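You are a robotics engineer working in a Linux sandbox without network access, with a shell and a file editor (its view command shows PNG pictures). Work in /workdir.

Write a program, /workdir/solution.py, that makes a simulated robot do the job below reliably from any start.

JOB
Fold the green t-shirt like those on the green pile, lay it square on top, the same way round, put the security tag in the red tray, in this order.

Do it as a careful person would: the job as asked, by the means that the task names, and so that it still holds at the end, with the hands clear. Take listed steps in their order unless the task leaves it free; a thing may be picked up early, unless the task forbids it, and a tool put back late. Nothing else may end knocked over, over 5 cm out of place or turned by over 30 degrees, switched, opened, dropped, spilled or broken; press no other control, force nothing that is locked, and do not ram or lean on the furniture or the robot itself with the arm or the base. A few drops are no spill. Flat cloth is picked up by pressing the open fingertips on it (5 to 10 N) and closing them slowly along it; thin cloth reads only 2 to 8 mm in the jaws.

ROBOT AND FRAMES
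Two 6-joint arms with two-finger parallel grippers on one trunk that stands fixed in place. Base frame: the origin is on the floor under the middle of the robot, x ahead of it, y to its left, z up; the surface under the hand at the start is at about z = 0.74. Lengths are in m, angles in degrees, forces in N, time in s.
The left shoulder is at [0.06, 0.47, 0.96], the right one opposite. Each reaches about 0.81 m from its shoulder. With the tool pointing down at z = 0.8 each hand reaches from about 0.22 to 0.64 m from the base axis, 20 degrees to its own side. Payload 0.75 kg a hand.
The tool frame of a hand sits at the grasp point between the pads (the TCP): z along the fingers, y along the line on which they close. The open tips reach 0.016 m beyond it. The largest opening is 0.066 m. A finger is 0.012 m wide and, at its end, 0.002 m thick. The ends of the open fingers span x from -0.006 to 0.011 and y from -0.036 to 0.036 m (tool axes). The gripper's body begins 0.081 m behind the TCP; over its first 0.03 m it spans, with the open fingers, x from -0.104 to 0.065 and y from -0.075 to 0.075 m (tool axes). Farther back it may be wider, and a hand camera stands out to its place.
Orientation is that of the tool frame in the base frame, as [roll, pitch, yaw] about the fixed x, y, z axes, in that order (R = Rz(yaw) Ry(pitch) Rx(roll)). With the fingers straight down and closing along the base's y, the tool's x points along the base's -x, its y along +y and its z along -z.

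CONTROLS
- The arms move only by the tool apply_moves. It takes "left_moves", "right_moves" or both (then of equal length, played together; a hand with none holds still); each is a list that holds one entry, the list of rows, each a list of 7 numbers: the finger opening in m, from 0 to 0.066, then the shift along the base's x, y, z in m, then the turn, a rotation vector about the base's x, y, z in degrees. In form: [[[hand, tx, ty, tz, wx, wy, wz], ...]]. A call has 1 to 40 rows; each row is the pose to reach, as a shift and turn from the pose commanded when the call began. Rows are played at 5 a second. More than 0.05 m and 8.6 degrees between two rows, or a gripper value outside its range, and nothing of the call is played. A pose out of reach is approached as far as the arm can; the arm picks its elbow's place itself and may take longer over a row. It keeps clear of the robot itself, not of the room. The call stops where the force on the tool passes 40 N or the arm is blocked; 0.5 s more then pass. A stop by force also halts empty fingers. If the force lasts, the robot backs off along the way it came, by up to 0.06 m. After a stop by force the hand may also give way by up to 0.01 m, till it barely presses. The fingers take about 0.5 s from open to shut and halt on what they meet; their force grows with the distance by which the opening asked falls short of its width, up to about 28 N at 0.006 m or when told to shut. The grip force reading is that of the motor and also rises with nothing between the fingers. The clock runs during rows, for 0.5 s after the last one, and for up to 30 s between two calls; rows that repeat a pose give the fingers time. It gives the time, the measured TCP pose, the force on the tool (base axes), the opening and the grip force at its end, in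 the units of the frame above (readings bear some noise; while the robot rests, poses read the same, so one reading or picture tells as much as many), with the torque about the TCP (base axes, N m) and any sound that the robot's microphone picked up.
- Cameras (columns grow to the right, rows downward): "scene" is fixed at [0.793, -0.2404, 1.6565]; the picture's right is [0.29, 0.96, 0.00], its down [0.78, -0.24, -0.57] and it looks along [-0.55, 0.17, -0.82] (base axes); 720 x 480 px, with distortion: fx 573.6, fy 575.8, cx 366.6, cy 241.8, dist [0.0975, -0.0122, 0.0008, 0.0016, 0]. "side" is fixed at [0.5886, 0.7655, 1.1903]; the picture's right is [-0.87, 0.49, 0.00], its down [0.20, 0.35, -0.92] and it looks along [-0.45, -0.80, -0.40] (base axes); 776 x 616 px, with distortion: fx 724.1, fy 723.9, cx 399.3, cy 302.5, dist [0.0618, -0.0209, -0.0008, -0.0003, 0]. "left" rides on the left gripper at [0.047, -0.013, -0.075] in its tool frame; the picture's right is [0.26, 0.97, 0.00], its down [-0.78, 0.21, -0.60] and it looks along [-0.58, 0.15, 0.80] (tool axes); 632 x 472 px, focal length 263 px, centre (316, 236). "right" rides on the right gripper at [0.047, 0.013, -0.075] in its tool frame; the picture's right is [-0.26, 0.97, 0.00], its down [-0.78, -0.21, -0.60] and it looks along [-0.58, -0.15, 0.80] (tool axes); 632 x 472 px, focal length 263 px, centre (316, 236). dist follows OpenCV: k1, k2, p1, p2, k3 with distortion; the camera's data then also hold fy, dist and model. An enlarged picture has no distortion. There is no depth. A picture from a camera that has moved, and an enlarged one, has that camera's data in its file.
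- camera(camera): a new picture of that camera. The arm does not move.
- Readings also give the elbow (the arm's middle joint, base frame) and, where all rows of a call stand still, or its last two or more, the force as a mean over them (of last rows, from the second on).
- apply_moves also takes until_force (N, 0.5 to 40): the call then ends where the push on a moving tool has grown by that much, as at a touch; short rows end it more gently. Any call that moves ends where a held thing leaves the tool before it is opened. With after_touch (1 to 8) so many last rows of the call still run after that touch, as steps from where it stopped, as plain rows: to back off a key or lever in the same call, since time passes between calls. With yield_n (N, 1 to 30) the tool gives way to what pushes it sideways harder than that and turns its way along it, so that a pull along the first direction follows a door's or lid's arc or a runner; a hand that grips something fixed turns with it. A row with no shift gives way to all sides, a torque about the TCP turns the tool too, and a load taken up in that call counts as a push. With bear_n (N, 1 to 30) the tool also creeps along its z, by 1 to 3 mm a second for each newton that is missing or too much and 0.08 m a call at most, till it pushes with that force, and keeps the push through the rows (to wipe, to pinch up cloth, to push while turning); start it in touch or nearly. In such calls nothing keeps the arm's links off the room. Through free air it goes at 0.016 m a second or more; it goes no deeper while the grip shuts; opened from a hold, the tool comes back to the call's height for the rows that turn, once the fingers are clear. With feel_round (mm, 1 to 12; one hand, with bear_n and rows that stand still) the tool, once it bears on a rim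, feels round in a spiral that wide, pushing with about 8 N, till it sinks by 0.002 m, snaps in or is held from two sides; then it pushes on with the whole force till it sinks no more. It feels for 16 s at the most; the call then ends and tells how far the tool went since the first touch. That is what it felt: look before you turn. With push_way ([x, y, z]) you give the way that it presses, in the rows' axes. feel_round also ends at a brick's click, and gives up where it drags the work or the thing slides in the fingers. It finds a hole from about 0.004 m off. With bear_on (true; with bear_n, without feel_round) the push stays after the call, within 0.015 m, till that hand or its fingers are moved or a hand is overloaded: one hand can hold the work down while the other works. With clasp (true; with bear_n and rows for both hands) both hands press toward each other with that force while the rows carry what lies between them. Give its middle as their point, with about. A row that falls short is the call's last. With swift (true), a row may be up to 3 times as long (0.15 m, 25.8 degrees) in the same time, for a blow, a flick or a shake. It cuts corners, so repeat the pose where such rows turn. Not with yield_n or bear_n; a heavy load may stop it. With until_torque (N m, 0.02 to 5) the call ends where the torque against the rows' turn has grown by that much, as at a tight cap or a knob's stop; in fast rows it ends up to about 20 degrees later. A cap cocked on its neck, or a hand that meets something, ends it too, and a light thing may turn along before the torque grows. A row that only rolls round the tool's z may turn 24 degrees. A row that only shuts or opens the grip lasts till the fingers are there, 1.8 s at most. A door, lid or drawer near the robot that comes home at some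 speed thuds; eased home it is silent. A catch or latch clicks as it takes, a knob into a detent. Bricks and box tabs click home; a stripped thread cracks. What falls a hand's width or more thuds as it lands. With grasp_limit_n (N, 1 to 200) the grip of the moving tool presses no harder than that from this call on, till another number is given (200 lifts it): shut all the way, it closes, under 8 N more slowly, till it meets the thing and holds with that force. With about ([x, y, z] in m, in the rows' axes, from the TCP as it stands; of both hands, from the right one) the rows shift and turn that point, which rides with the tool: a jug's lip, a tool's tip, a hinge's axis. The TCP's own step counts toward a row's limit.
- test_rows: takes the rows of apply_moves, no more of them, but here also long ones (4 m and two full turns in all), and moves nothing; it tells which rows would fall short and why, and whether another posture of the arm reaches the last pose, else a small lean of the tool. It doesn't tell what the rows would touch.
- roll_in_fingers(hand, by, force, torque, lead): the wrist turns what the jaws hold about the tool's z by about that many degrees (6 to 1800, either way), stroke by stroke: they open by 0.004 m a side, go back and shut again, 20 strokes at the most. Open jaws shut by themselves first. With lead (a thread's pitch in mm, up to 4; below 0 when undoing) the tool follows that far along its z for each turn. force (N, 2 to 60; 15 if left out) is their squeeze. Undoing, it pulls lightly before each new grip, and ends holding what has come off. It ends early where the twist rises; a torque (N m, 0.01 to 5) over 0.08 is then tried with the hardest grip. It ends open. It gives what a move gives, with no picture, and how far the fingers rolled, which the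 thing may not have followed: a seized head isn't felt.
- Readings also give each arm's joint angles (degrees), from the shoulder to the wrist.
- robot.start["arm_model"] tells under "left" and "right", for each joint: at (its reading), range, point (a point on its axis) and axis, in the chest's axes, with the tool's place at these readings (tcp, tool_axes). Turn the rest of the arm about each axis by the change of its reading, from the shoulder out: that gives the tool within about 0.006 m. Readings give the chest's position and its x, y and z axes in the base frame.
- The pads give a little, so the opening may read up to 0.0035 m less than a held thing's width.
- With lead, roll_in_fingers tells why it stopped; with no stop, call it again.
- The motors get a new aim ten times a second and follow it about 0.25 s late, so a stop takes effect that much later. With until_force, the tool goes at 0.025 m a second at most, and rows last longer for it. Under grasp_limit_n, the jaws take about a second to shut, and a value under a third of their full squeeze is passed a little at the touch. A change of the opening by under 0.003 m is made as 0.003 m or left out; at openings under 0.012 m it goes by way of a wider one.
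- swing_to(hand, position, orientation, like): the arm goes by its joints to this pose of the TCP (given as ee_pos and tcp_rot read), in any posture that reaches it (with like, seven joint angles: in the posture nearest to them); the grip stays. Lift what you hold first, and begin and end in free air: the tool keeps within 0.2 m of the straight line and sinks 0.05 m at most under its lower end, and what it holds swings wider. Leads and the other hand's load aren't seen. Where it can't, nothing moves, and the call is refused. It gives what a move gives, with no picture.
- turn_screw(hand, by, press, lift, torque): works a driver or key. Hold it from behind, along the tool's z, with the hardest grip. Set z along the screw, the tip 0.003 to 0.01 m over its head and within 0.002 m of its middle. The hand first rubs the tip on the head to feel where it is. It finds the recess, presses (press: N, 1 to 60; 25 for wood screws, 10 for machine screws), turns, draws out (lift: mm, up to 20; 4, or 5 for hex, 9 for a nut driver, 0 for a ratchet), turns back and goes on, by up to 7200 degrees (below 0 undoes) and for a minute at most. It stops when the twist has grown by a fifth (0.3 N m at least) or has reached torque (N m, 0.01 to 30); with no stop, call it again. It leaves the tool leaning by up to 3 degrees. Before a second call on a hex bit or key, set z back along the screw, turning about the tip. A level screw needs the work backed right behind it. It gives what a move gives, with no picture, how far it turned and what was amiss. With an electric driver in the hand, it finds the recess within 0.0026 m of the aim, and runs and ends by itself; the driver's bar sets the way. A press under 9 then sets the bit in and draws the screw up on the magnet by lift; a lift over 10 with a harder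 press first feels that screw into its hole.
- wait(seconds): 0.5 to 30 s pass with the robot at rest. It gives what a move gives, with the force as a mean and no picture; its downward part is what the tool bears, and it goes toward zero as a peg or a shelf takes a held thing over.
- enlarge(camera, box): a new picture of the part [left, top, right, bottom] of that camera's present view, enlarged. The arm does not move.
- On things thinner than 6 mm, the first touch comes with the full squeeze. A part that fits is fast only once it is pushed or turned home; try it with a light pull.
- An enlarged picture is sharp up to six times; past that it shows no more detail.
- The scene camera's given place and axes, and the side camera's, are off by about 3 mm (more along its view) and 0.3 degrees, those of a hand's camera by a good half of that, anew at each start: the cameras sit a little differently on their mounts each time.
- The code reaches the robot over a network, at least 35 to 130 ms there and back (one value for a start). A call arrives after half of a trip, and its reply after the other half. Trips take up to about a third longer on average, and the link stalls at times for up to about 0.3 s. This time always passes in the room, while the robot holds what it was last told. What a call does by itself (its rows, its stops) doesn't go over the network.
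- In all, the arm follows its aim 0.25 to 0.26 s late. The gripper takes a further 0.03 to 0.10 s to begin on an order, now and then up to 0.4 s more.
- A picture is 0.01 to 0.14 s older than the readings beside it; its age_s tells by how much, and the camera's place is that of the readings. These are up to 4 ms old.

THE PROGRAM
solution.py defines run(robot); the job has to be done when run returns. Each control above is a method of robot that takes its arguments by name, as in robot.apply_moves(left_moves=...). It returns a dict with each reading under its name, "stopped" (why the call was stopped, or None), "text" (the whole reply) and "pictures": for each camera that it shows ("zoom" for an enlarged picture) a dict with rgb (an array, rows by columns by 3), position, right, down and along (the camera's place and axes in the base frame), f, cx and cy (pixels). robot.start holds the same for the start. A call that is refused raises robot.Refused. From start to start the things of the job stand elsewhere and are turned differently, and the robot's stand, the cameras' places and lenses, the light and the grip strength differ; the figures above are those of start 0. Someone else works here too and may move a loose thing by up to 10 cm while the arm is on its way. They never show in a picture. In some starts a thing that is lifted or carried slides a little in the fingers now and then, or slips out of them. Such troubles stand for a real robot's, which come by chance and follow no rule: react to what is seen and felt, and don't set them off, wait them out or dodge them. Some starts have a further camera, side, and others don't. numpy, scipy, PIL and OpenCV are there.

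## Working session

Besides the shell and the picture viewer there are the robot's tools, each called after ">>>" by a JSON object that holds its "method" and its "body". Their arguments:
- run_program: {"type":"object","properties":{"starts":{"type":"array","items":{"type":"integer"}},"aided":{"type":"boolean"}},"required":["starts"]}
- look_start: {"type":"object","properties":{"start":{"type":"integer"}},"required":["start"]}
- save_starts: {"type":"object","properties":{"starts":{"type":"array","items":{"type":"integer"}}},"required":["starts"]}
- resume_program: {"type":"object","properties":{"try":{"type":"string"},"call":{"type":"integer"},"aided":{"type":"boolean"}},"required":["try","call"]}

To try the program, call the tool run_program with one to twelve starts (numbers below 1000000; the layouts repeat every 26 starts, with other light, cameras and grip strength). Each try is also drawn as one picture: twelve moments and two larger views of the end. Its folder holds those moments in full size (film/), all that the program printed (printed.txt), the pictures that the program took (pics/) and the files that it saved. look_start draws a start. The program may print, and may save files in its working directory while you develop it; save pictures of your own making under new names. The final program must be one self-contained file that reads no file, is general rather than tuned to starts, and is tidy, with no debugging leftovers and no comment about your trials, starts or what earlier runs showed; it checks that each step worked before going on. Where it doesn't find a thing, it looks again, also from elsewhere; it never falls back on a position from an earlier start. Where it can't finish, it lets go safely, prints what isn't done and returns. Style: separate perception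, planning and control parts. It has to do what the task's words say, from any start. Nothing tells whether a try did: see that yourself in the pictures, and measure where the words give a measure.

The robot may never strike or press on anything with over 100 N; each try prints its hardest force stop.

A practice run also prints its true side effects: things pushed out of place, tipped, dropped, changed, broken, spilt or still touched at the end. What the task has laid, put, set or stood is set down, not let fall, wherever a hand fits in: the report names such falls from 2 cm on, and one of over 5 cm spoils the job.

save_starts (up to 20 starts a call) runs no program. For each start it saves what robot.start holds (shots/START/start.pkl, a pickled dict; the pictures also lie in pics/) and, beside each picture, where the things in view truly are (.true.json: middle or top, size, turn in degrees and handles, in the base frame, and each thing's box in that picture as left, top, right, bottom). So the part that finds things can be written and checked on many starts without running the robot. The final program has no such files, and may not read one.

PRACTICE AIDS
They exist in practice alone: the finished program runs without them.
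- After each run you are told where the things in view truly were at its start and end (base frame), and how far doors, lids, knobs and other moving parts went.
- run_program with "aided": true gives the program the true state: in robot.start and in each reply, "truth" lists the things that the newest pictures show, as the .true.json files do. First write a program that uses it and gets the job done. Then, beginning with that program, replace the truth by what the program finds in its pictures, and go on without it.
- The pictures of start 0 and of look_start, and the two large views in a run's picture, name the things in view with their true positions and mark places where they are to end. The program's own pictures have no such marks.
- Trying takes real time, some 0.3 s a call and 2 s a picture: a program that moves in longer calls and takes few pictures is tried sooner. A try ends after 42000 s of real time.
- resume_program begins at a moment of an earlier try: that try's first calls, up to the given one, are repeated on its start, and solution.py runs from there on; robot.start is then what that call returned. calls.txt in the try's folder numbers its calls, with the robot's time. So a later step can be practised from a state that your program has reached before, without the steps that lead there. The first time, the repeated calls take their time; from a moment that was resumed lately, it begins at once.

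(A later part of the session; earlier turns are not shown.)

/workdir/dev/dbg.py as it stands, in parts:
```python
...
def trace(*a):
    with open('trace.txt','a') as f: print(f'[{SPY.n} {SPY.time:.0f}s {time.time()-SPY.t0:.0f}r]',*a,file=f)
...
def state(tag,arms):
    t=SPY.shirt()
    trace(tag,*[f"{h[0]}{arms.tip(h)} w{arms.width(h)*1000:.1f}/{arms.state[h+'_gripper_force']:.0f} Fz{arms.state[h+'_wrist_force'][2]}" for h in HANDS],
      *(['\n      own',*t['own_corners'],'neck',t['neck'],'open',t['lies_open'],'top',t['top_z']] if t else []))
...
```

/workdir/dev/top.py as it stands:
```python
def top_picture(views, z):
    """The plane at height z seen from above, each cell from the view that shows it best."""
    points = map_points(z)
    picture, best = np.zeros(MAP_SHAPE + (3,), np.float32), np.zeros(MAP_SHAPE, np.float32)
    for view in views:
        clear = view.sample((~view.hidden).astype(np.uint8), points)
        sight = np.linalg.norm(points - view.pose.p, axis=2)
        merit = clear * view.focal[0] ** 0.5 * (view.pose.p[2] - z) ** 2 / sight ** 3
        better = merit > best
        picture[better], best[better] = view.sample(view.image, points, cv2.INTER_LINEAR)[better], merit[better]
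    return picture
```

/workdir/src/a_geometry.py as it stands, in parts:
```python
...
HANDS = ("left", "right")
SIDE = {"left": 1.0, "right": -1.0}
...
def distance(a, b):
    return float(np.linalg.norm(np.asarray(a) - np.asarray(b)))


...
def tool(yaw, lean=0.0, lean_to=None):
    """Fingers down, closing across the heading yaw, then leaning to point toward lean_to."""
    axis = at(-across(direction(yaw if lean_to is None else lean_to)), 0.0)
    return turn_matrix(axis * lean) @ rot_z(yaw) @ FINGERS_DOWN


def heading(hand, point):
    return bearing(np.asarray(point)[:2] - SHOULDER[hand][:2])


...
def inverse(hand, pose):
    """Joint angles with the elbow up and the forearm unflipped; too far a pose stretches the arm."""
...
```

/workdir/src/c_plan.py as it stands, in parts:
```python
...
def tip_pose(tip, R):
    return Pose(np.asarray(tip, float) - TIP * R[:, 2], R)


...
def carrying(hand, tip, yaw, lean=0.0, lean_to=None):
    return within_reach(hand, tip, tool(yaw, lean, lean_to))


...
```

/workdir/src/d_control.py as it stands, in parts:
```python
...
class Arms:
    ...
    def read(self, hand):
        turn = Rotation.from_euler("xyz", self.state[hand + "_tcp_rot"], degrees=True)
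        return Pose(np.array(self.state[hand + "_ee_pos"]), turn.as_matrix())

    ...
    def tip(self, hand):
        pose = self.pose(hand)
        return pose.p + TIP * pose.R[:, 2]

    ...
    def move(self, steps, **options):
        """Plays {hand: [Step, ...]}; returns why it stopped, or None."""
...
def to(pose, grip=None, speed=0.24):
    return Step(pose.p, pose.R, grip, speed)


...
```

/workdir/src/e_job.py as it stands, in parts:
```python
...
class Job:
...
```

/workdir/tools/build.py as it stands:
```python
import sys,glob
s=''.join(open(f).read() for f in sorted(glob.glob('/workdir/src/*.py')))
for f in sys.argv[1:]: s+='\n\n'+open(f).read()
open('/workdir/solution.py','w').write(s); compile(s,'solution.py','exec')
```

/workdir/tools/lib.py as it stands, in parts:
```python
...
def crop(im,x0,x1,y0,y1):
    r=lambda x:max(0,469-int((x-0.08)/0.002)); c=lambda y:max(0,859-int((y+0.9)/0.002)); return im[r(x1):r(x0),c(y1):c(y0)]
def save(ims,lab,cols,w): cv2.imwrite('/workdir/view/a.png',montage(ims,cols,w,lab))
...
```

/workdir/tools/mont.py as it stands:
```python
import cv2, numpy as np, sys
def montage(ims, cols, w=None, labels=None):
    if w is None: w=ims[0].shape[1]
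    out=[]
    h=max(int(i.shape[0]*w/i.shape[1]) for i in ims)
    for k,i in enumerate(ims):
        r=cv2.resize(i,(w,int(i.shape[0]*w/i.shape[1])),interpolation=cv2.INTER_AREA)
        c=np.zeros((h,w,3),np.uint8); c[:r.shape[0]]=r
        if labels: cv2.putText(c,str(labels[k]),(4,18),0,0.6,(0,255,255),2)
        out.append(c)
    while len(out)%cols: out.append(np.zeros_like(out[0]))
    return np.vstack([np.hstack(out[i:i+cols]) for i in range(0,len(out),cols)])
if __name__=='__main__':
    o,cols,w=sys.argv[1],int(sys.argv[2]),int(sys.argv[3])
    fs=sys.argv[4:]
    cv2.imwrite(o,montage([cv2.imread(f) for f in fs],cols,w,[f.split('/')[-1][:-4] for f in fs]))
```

```bash
cd /workdir; python3 tools/seq.py 011 158 stretch,flat,side,half,turn; for d in runs/011_*; do echo $d $(grep variant $d/trace.txt | cut -d']' -f2) $(grep strip $d/trace.txt | tail -1| cut -c1-130); done
```

```text
runs/011_start0 variant 0 L 0.4 0.15 0.0 [109 184s 1471r] strip [0.68 0.057 8.24 ] [0.161 0.164 0.165 0.171 0.17 0.165 0.162 0.157 0.147]
runs/011_start12 variant 12 S 0.4 0.15 0.0 [150 249s 1571r] strip [ 0.733 -0. -3.547] [0.17 0.168 0.168 0.158 0.168 0.183 0.195 0.196 0.196]
runs/011_start14 variant 14 H 0.4 0.15 0.0 [155 277s 1682r] strip [ 0.67 -0.057 -9.679] [0.196 0.208 0.19 0.195 0.201 0.21 0.206 0.211 0.176]
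runs/011_start16 variant 16 H 0.5 0.17 -0.015 [147 253s 1575r] strip [ 0.67 -0.029 -7.264] [0.17 0.17 0.165 0.165 0.165 0.159 0.154 0.144 0.138]
runs/011_start18 variant 18 S 0.4 0.15 0.015 [117 195s 1395r] strip [0.675 0.005 0.643] [0.176 0.181 0.177 0.177 0.183 0.179 0.175 0.175 0.171]
runs/011_start2 variant 2 L 0.5 0.17 -0.015 [145 232s 1508r] strip [ 0.699 -0.012 0.187] [0.162 0.165 0.163 0.166 0.178 0.168 0.164 0.16 0.149]
runs/011_start21 variant 21 H 0.4 0.12 0.0 [121 207s 1435r] strip [0.664 0.02 0.117] [0.189 0.186 0.179 0.178 0.177 0.171 0.169 0.154 0.144]
runs/011_start22 variant 22 L 0.3 0.12 0.015 [101 174s 1418r] strip [ 0.675 -0.006 0.947] [0.183 0.181 0.173 0.175 0.177 0.175 0.177 0.175 0.171]
runs/011_start23 variant 23 H 0.4 0.15 0.0 [125 217s 1551r] strip [ 0.665 -0.017 -1.989] [0.184 0.176 0.174 0.178 0.176 0.166 0.156 0.145 0.13 ]
runs/011_start25 variant 25 L 0.4 0.15 0.0 [121 209s 1480r] strip [ 0.681 -0.005 0.613] [0.163 0.167 0.169 0.173 0.179 0.179 0.183 0.179 0.177]
runs/011_start7 variant 7 H 0.3 0.12 0.015 [121 197s 1423r] strip [ 0.658 -0.012 -0.188] [0.171 0.165 0.175 0.183 0.191 0.187 0.18 0.167 0.153]
runs/011_start8 variant 8 S 0.4 0.15 0.0 [150 264s 1723r] strip [ 0.691 0.021 -1.136] [0.175 0.173 0.174 0.177 0.191 0.196 0.189 0.183 0.177]
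```

View /workdir/view/a.png

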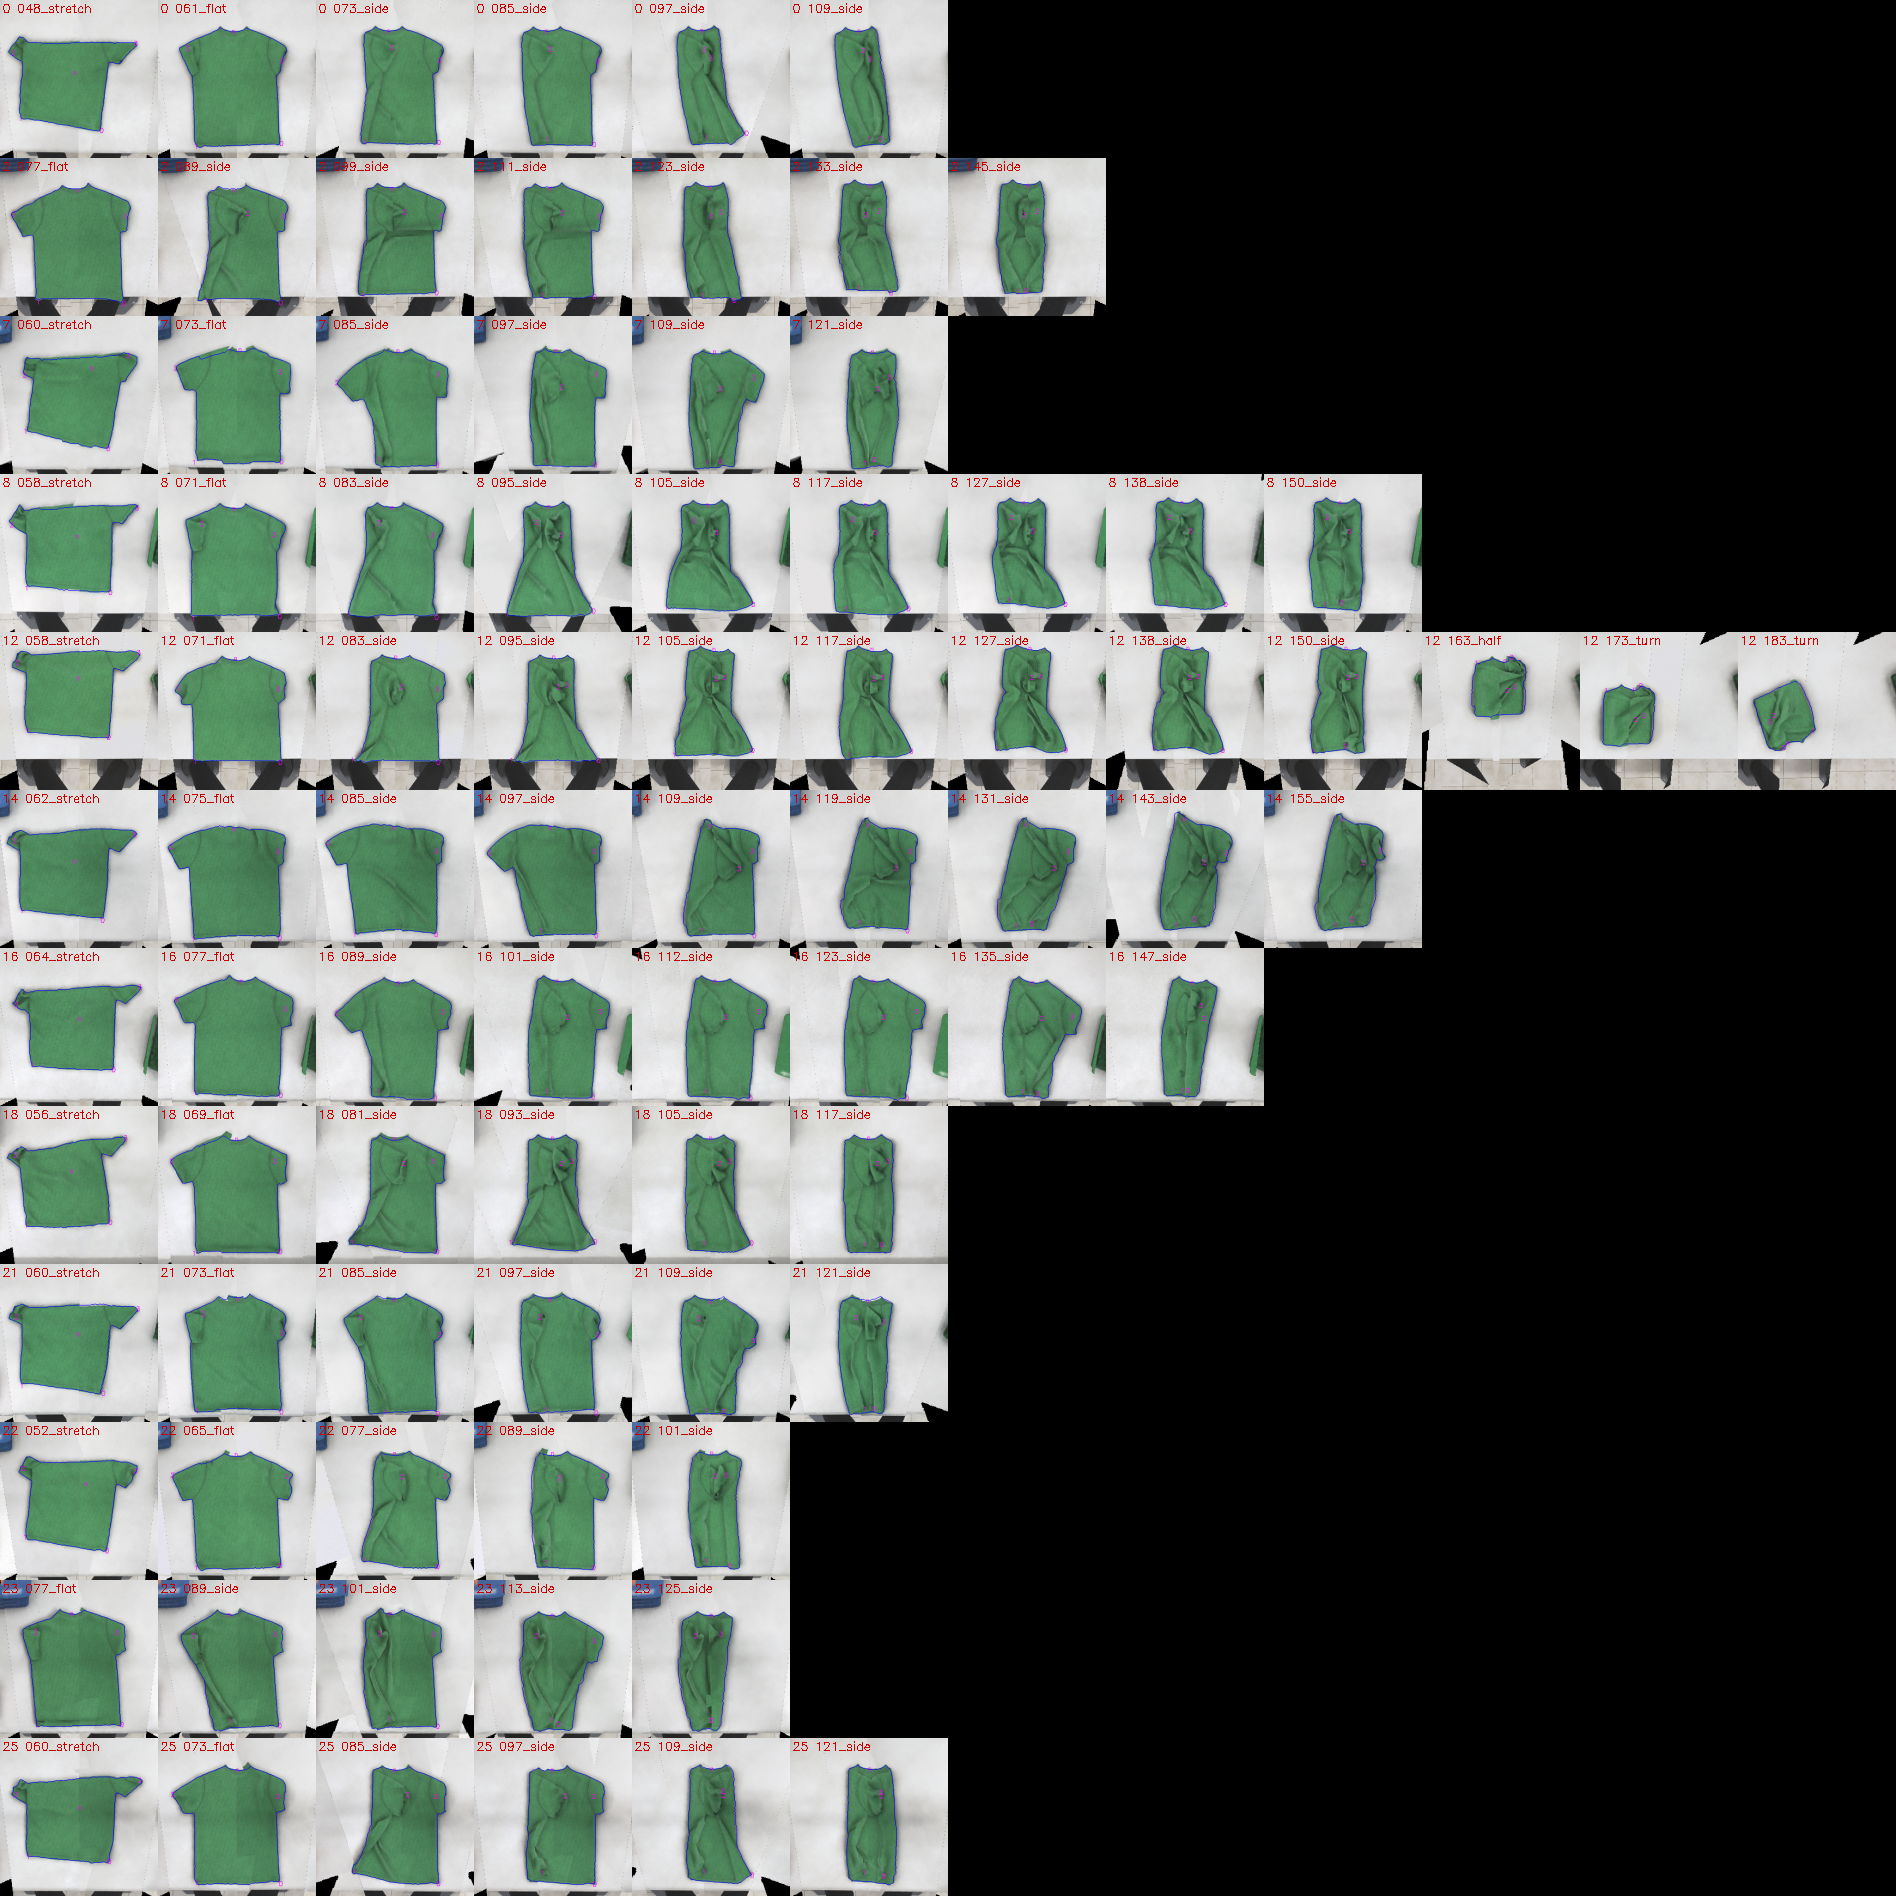

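```bash
cd /workdir && cat > dev/e8.py <<'E'
def do(J):
    A=J.arms; H=J.hands
    for x,y,z in ((0.45,0.0,0.93),):
      for name,(yl,ll),(yr,lr) in (('out00',(-90,0),(90,0)),('out15',(-90,15),(90,15)),('out0_30',(-90,0),(90,30)),('out0_45',(-90,0),(90,45)),('out30',(-90,30),(90,30)),('in00',(90,0),(-90,0)),('in15',(90,15),(-90,15)),('Lin',(90,0),(90,30)),('fwd',(0,0),(0,0))):
        P=lambda s:{h:carrying(h,np.array([x,y+SIDE[h]*s/2,z]),yw,ln,-90*SIDE[h]) for h,yw,ln in (('left',yl,ll),('right',yr,lr))}
        A.move({h:[to(carrying(h,np.array([x-0.05,0.22*SIDE[h],z]),heading(h,(x,0))))] for h in HANDS})
        A.move({h:[to(p)] for h,p in P(0.30).items()})
        st=A.move({h:[to(p,None,0.05)] for h,p in P(0.06).items()})
        trace(name,'span',round(distance(A.tip('left'),A.tip('right')),3),st,'F',A.state['left_wrist_force'],'|',A.state['text'][:230].replace('\n',' '))
        A.move({h:[to(p)] for h,p in P(0.30).items()})
    x=0.27; z=0.80
    for xx in (0.30,0.27,0.25,0.23,0.21):
        A.move({h:[to(carrying(h,np.array([xx,0.1*SIDE[h]+0.0,0.86]),-90*SIDE[h],15))] for h in HANDS})
Job.do=do
E
sed -i '/^    x=0.27; z=0.80/,/^        A.move({h:\[to(carrying(h,np.array(\[xx/d' dev/e8.py; python3 tools/build.py dev/top.py dev/dbg.py dev/hooks.py dev/e8.py; python3 - <<'E'
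exec(open('/workdir/tools/lib.py').read())
for h,y in (('left',0.07),('left',0.19),('right',0.05)):
  for x in (0.27,0.3,0.35,0.4):
    print(h,x,y,[ (l,tuple(inverse(h,tip_pose(np.array([x,y,0.74]),tool(-90*SIDE[h],l)))[3:5].round().astype(int).tolist())) for l in (0,10,20,30,40)])
E
```

```text
left 0.27 0.07 [(0, (0, 47)), (10, (-9, 34)), (20, (-29, 22)), (30, (-73, 18)), (40, (-110, 25))]
left 0.3 0.07 [(0, (0, 49)), (10, (-9, 36)), (20, (-28, 25)), (30, (-65, 21)), (40, (-100, 26))]
left 0.35 0.07 [(0, (0, 54)), (10, (-9, 41)), (20, (-26, 31)), (30, (-55, 26)), (40, (-85, 29))]
left 0.4 0.07 [(0, (0, 59)), (10, (-9, 47)), (20, (-24, 37)), (30, (-47, 31)), (40, (-73, 32))]
left 0.27 0.19 [(0, (0, 34)), (10, (-17, 23)), (20, (-54, 18)), (30, (-93, 23)), (40, (-110, 35))]
left 0.3 0.19 [(0, (0, 36)), (10, (-16, 26)), (20, (-48, 21)), (30, (-82, 24)), (40, (-101, 34))]
left 0.35 0.19 [(0, (0, 41)), (10, (-15, 31)), (20, (-40, 26)), (30, (-68, 28)), (40, (-87, 35))]
left 0.4 0.19 [(0, (0, 46)), (10, (-14, 37)), (20, (-34, 32)), (30, (-57, 32)), (40, (-76, 38))]
right 0.27 0.05 [(0, (0, 67)), (10, (5, 50)), (20, (15, 35)), (30, (37, 22)), (40, (83, 18))]
right 0.3 0.05 [(0, (0, 70)), (10, (6, 53)), (20, (15, 38)), (30, (36, 26)), (40, (75, 21))]
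right 0.35 0.05 [(0, (0, 79)), (10, (6, 59)), (20, (16, 43)), (30, (33, 31)), (40, (64, 26))]
right 0.4 0.05 [(0, (0, 90)), (10, (6, 68)), (20, (16, 51)), (30, (31, 38)), (40, (55, 32))]
```

>>> {"method": "run_program", "body": {"starts": [0]}}

```text
start 0: the program ran to its end; ended at 88 s after 36 calls; force stops 0; side effects: none; picture: runs/012_start0/film.png
truly, at the start (base frame, m): green t-shirt middle [0.485, 0.009, 0.768], its own corners (two of the hem, then the upper outer ends) [[0.538, -0.048, 0.742], [0.448, -0.013, 0.741], [0.547, 0.069, 0.741], [0.531, 0.026, 0.777]], the middle of its top edge [0.521, 0.035, 0.769], 22% lying open; security tag middle [0.309, -0.448, 0.751], turned 12.0 degrees; red tray top [0.339, 0.314, 0.744], turned 105.0 degrees; red tray middle [0.339, 0.314, 0.755], turned -75.0 degrees; folded green t-shirt middle [0.516, -0.397, 0.792], turned -78.0 degrees
truly, at the end (base frame, m): green t-shirt middle [0.485, 0.009, 0.768], its own corners (two of the hem, then the upper outer ends) [[0.538, -0.048, 0.742], [0.448, -0.013, 0.741], [0.547, 0.069, 0.741], [0.531, 0.026, 0.777]], the middle of its top edge [0.521, 0.035, 0.769], 22% lying open; security tag middle [0.309, -0.448, 0.751], turned 12.0 degrees; red tray top [0.339, 0.314, 0.744], turned 105.0 degrees; red tray middle [0.339, 0.314, 0.755], turned -75.0 degrees; folded green t-shirt middle [0.516, -0.397, 0.792], turned -78.0 degrees; folded green t-shirt middle [0.523, -0.399, 0.771], turned -77.0 degrees; folded green t-shirt middle [0.527, -0.391, 0.75], turned -79.0 degrees
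```

```bash
cd /workdir && cut -c1-330 runs/012_start0/trace.txt
```

```text
[3 6s 3r] STOP apply_moves stopped in row 11 (left hand): the arm was blocked (hand on the other arm); the commanded pose is now the measured one
[3 6s 3r] out00 span 0.202 stopped in row 11 (left hand): the arm was blocked (hand on the other arm); the commanded pose is now the measured one F [11.8, -8.7, 1.3] | time_s: 6.4 left_ee_pos: [0.4744, 0.1006, 0.9411] left_tcp_rot: [179.1, 1.3, 93.2] left_wrist_force: [11.8, -8.7, 1.3] left_wrist_torque: [0.13, 0.16, 0.03] left_
[7 14s 6r] STOP apply_moves stopped in row 13 (left hand): the arm was blocked (hand on the other arm); the commanded pose is now the measured one
[7 14s 6r] out15 span 0.128 stopped in row 13 (left hand): the arm was blocked (hand on the other arm); the commanded pose is now the measured one F [13.1, -10.2, 2.4] | time_s: 14.1 left_ee_pos: [0.4697, 0.0674, 0.9403] left_tcp_rot: [-179.7, 14.9, 92.6] left_wrist_force: [13.1, -10.2, 2.4] left_wrist_torque: [0.03, 0.19, -0.02
[11 22s 9r] out0_30 span 0.067 None F [-11.7, 12.5, -3.4] | time_s: 22.1 left_ee_pos: [0.4482, 0.0374, 0.9492] left_tcp_rot: [177.0, 3.7, 89.5] left_wrist_force: [-11.7, 12.5, -3.4] left_wrist_torque: [-0.22, -0.08, 0.0] left_width: 0.066 left_gripper_force: 0.0 left_joint angles: [48.0, 4
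[15 30s 13r] out0_45 span 0.062 None F [-11.9, 13.4, -3.2] | time_s: 30.5 left_ee_pos: [0.4493, 0.0315, 0.9471] left_tcp_rot: [176.7, 4.1, 89.7] left_wrist_force: [-11.9, 13.4, -3.2] left_wrist_torque: [-0.17, -0.17, 0.02] left_width: 0.066 left_gripper_force: 0.1 left_joint angles: [48.3, 
[19 39s 16r] out30 span 0.061 None F [-8.9, 7.0, -0.7] | time_s: 39.0 left_ee_pos: [0.4505, 0.0389, 0.9444] left_tcp_rot: [-180.0, 30.7, 90.3] left_wrist_force: [-8.9, 7.0, -0.7] left_wrist_torque: [-0.18, -0.16, 0.1] left_width: 0.066 left_gripper_force: 0.0 left_joint angles: [40.2, 3
[23 50s 21r] STOP apply_moves stopped in row 12 (left hand): the arm was blocked (hand on the other arm); the commanded pose is now the measured one
[23 50s 21r] in00 span 0.104 stopped in row 12 (left hand): the arm was blocked (hand on the other arm); the commanded pose is now the measured one F [14.6, -16.0, 2.8] | time_s: 49.5 left_ee_pos: [0.4556, 0.0515, 0.9369] left_tcp_rot: [-179.0, -0.4, -89.4] left_wrist_force: [14.6, -16.0, 2.8] left_wrist_torque: [0.17, 0.1, 0.02
[27 63s 26r] in15 span 0.062 None F [-4.4, 4.9, 0.3] | time_s: 63.0 left_ee_pos: [0.4496, 0.0349, 0.9493] left_tcp_rot: [-180.0, -14.6, -90.0] left_wrist_force: [-4.4, 4.9, 0.3] left_wrist_torque: [-0.04, 0.06, -0.01] left_width: 0.066 left_gripper_force: 0.1 left_joint angles: [44.6,
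[31 76s 31r] STOP apply_moves stopped in row 13 (left hand): the arm was blocked (arm near the other arm); the commanded pose is now the measured one
[31 76s 31r] Lin span 0.089 stopped in row 13 (left hand): the arm was blocked (arm near the other arm); the commanded pose is now the measured one F [14.9, -16.1, 2.3] | time_s: 76.1 left_ee_pos: [0.4497, 0.0448, 0.9378] left_tcp_rot: [-178.2, -1.7, -90.2] left_wrist_force: [14.9, -16.1, 2.3] left_wrist_torque: [0.15, 0.15, 0.0
[35 86s 36r] fwd span 0.129 None F [-10.7, 24.2, -4.0] | time_s: 86.4 left_ee_pos: [0.479, 0.0684, 0.9513] left_tcp_rot: [-177.7, 2.5, -176.5] left_wrist_force: [-10.7, 24.2, -4.0] left_wrist_torque: [-1.42, -0.17, -0.14] left_width: 0.066 left_gripper_force: 0.1 left_joint angles: [43.
```

```bash
cd /workdir && python3 - <<'E'
exec(open('tools/lib.py').read())
ims=[];lab=[]
for f in ('18/m093_side','18/m117_side','22/m101_side','25/m121_side','8/m150_side'):
    ims.append(cv2.resize(crop(cv2.imread(f'runs/011_start{f}.png'),0.22,0.72,-0.17,0.17),None,fx=2,fy=2,interpolation=cv2.INTER_CUBIC)); lab.append(f)
for f,(x,y) in (('12/m150_side',(0.55,0)),('12/m163_half',(0.55,0)),('12/m173_turn',(0.5,0.12)),('12/m183_turn',(0.5,0.12))):
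    ims.append(cv2.resize(crop(cv2.imread(f'runs/011_start{f}.png'),x-0.25,x+0.25,y-0.17,y+0.17),None,fx=2,fy=2,interpolation=cv2.INTER_CUBIC)); lab.append(f)
ims=[np.clip((i.astype(float)-20)*1.5,0,255).astype(np.uint8) for i in ims]
save(ims,lab,5,340)
E
sed -n '/== half/,$p' runs/011_start12/trace.txt | cut -c1-200
```

```text
[150 249s 1571r] == half
[150 249s 1571r] strip [ 0.733 -0.    -3.547] [0.17  0.168 0.168 0.158 0.168 0.183 0.195 0.196 0.196]
[153 253s 1573r] pinch left [0.346 0.096 0.74 ] -94 30 right [ 0.345 -0.057  0.74 ] 86 30
[155 262s 1611r] pinched True l[0.345 0.096 0.747] w2.6/9 Fz9.3 r[ 0.346 -0.057  0.748] w4.0/8 Fz7.8 
      own [0.343, -0.012, 0.753] [0.348, 0.105, 0.76] [0.614, -0.019, 0.747] [0.618, -0.048, 0.767] neck [0.722, -0.011, 0.744] open 0.48 top 0.791
[156 268s 1647r] carried l[0.646 0.082 0.758] w2.6/8 Fz1.7 r[ 0.637 -0.069  0.759] w3.6/7 Fz3.5 
      own [0.637, -0.047, 0.788] [0.643, 0.092, 0.767] [0.567, -0.022, 0.746] [0.583, -0.051, 0.755] neck [0.677, -0.014, 0.744] open 0.26 top 0.796
[163 274s 1670r] seen l[0.559 0.198 1.106] w65.7/0 Fz-0.2 r[ 0.563 -0.18   1.101] w65.7/0 Fz0.2 
      own [0.688, -0.037, 0.76] [0.668, 0.089, 0.748] [0.566, -0.021, 0.747] [0.58, -0.049, 0.757] neck [0.675, -0.015, 0.744] open 0.26 top 0.79
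[163 274s 1670r] box [ 0.576  0.009 -1.547] [0.215 0.196]
[163 274s 1670r] == turn
[163 274s 1670r] slide [ 0.576  0.009 -1.547] [0.47 0.12 0.  ] 0.752
[167 284s 1714r] slid l[0.467 0.124 0.827] w65.7/0 Fz-4.0 r[ 0.33  -0.398  1.073] w65.7/0 Fz2.6 
      own [0.584, 0.068, 0.755] [0.566, 0.195, 0.749] [0.46, 0.086, 0.746] [0.474, 0.058, 0.757] neck [0.572, 0.09, 0.744] open 0.27 top 0.791
[173 290s 1718r] seen l[0.474 0.312 1.11 ] w65.7/0 Fz7.1 r[ 0.473 -0.068  1.099] w65.7/0 Fz8.1 
      own [0.584, 0.068, 0.755] [0.566, 0.195, 0.749] [0.46, 0.086, 0.746] [0.474, 0.058, 0.757] neck [0.572, 0.09, 0.744] open 0.27 top 0.791
[173 290s 1718r] box [ 0.472  0.112 -0.547] [0.217 0.188]
[173 290s 1718r] slide [ 0.472  0.112 -0.547] [0.47 0.12 0.  ] 0.752 -174.05295248615576
[177 304s 1794r] slid l[0.463 0.123 0.826] w65.7/0 Fz-5.6 r[ 0.331 -0.4    1.071] w65.7/0 Fz3.1 
      own [0.356, 0.124, 0.753] [0.418, 0.013, 0.745] [0.475, 0.157, 0.746] [0.452, 0.176, 0.757] neck [0.374, 0.108, 0.744] open 0.28 top 0.786
[183 309s 1799r] seen l[0.477 0.313 1.11 ] w65.7/0 Fz6.8 r[ 0.472 -0.069  1.099] w65.7/0 Fz7.1 
      own [0.356, 0.124, 0.753] [0.418, 0.013, 0.745] [0.475, 0.157, 0.746] [0.452, 0.176, 0.757] neck [0.374, 0.108, 0.744] open 0.28 top 0.786
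[183 309s 1799r] box [ 0.472  0.117 20.4  ] [0.214 0.195]
[183 309s 1799r] slide [ 0.549 -0.372 18.   ] [ 0.47 -0.14 18.  ] 0.802 0.0
[187 321s 1809r] slid l[0.331 0.401 1.069] w65.7/0 Fz1.7 r[ 0.466 -0.144  0.875] w65.7/0 Fz-4.8 
      own [0.356, 0.124, 0.753] [0.418, 0.013, 0.745] [0.475, 0.157, 0.746] [0.452, 0.176, 0.757] neck [0.374, 0.108, 0.744] open 0.28 top 0.786
[193 326s 1814r] pile [ 0.477 -0.161 22.   ]
[193 326s 1814r]   true [('securi', [0.364, -0.406, 0.751], 2.0), ('folded', [0.482, -0.168, 0.792], -75.0), ('folded', [0.488, -0.173, 0.771], -74.0), ('folded', [0.492, -0.163, 0.75], -76.0)]
[193 326s 1814r] == drape
```

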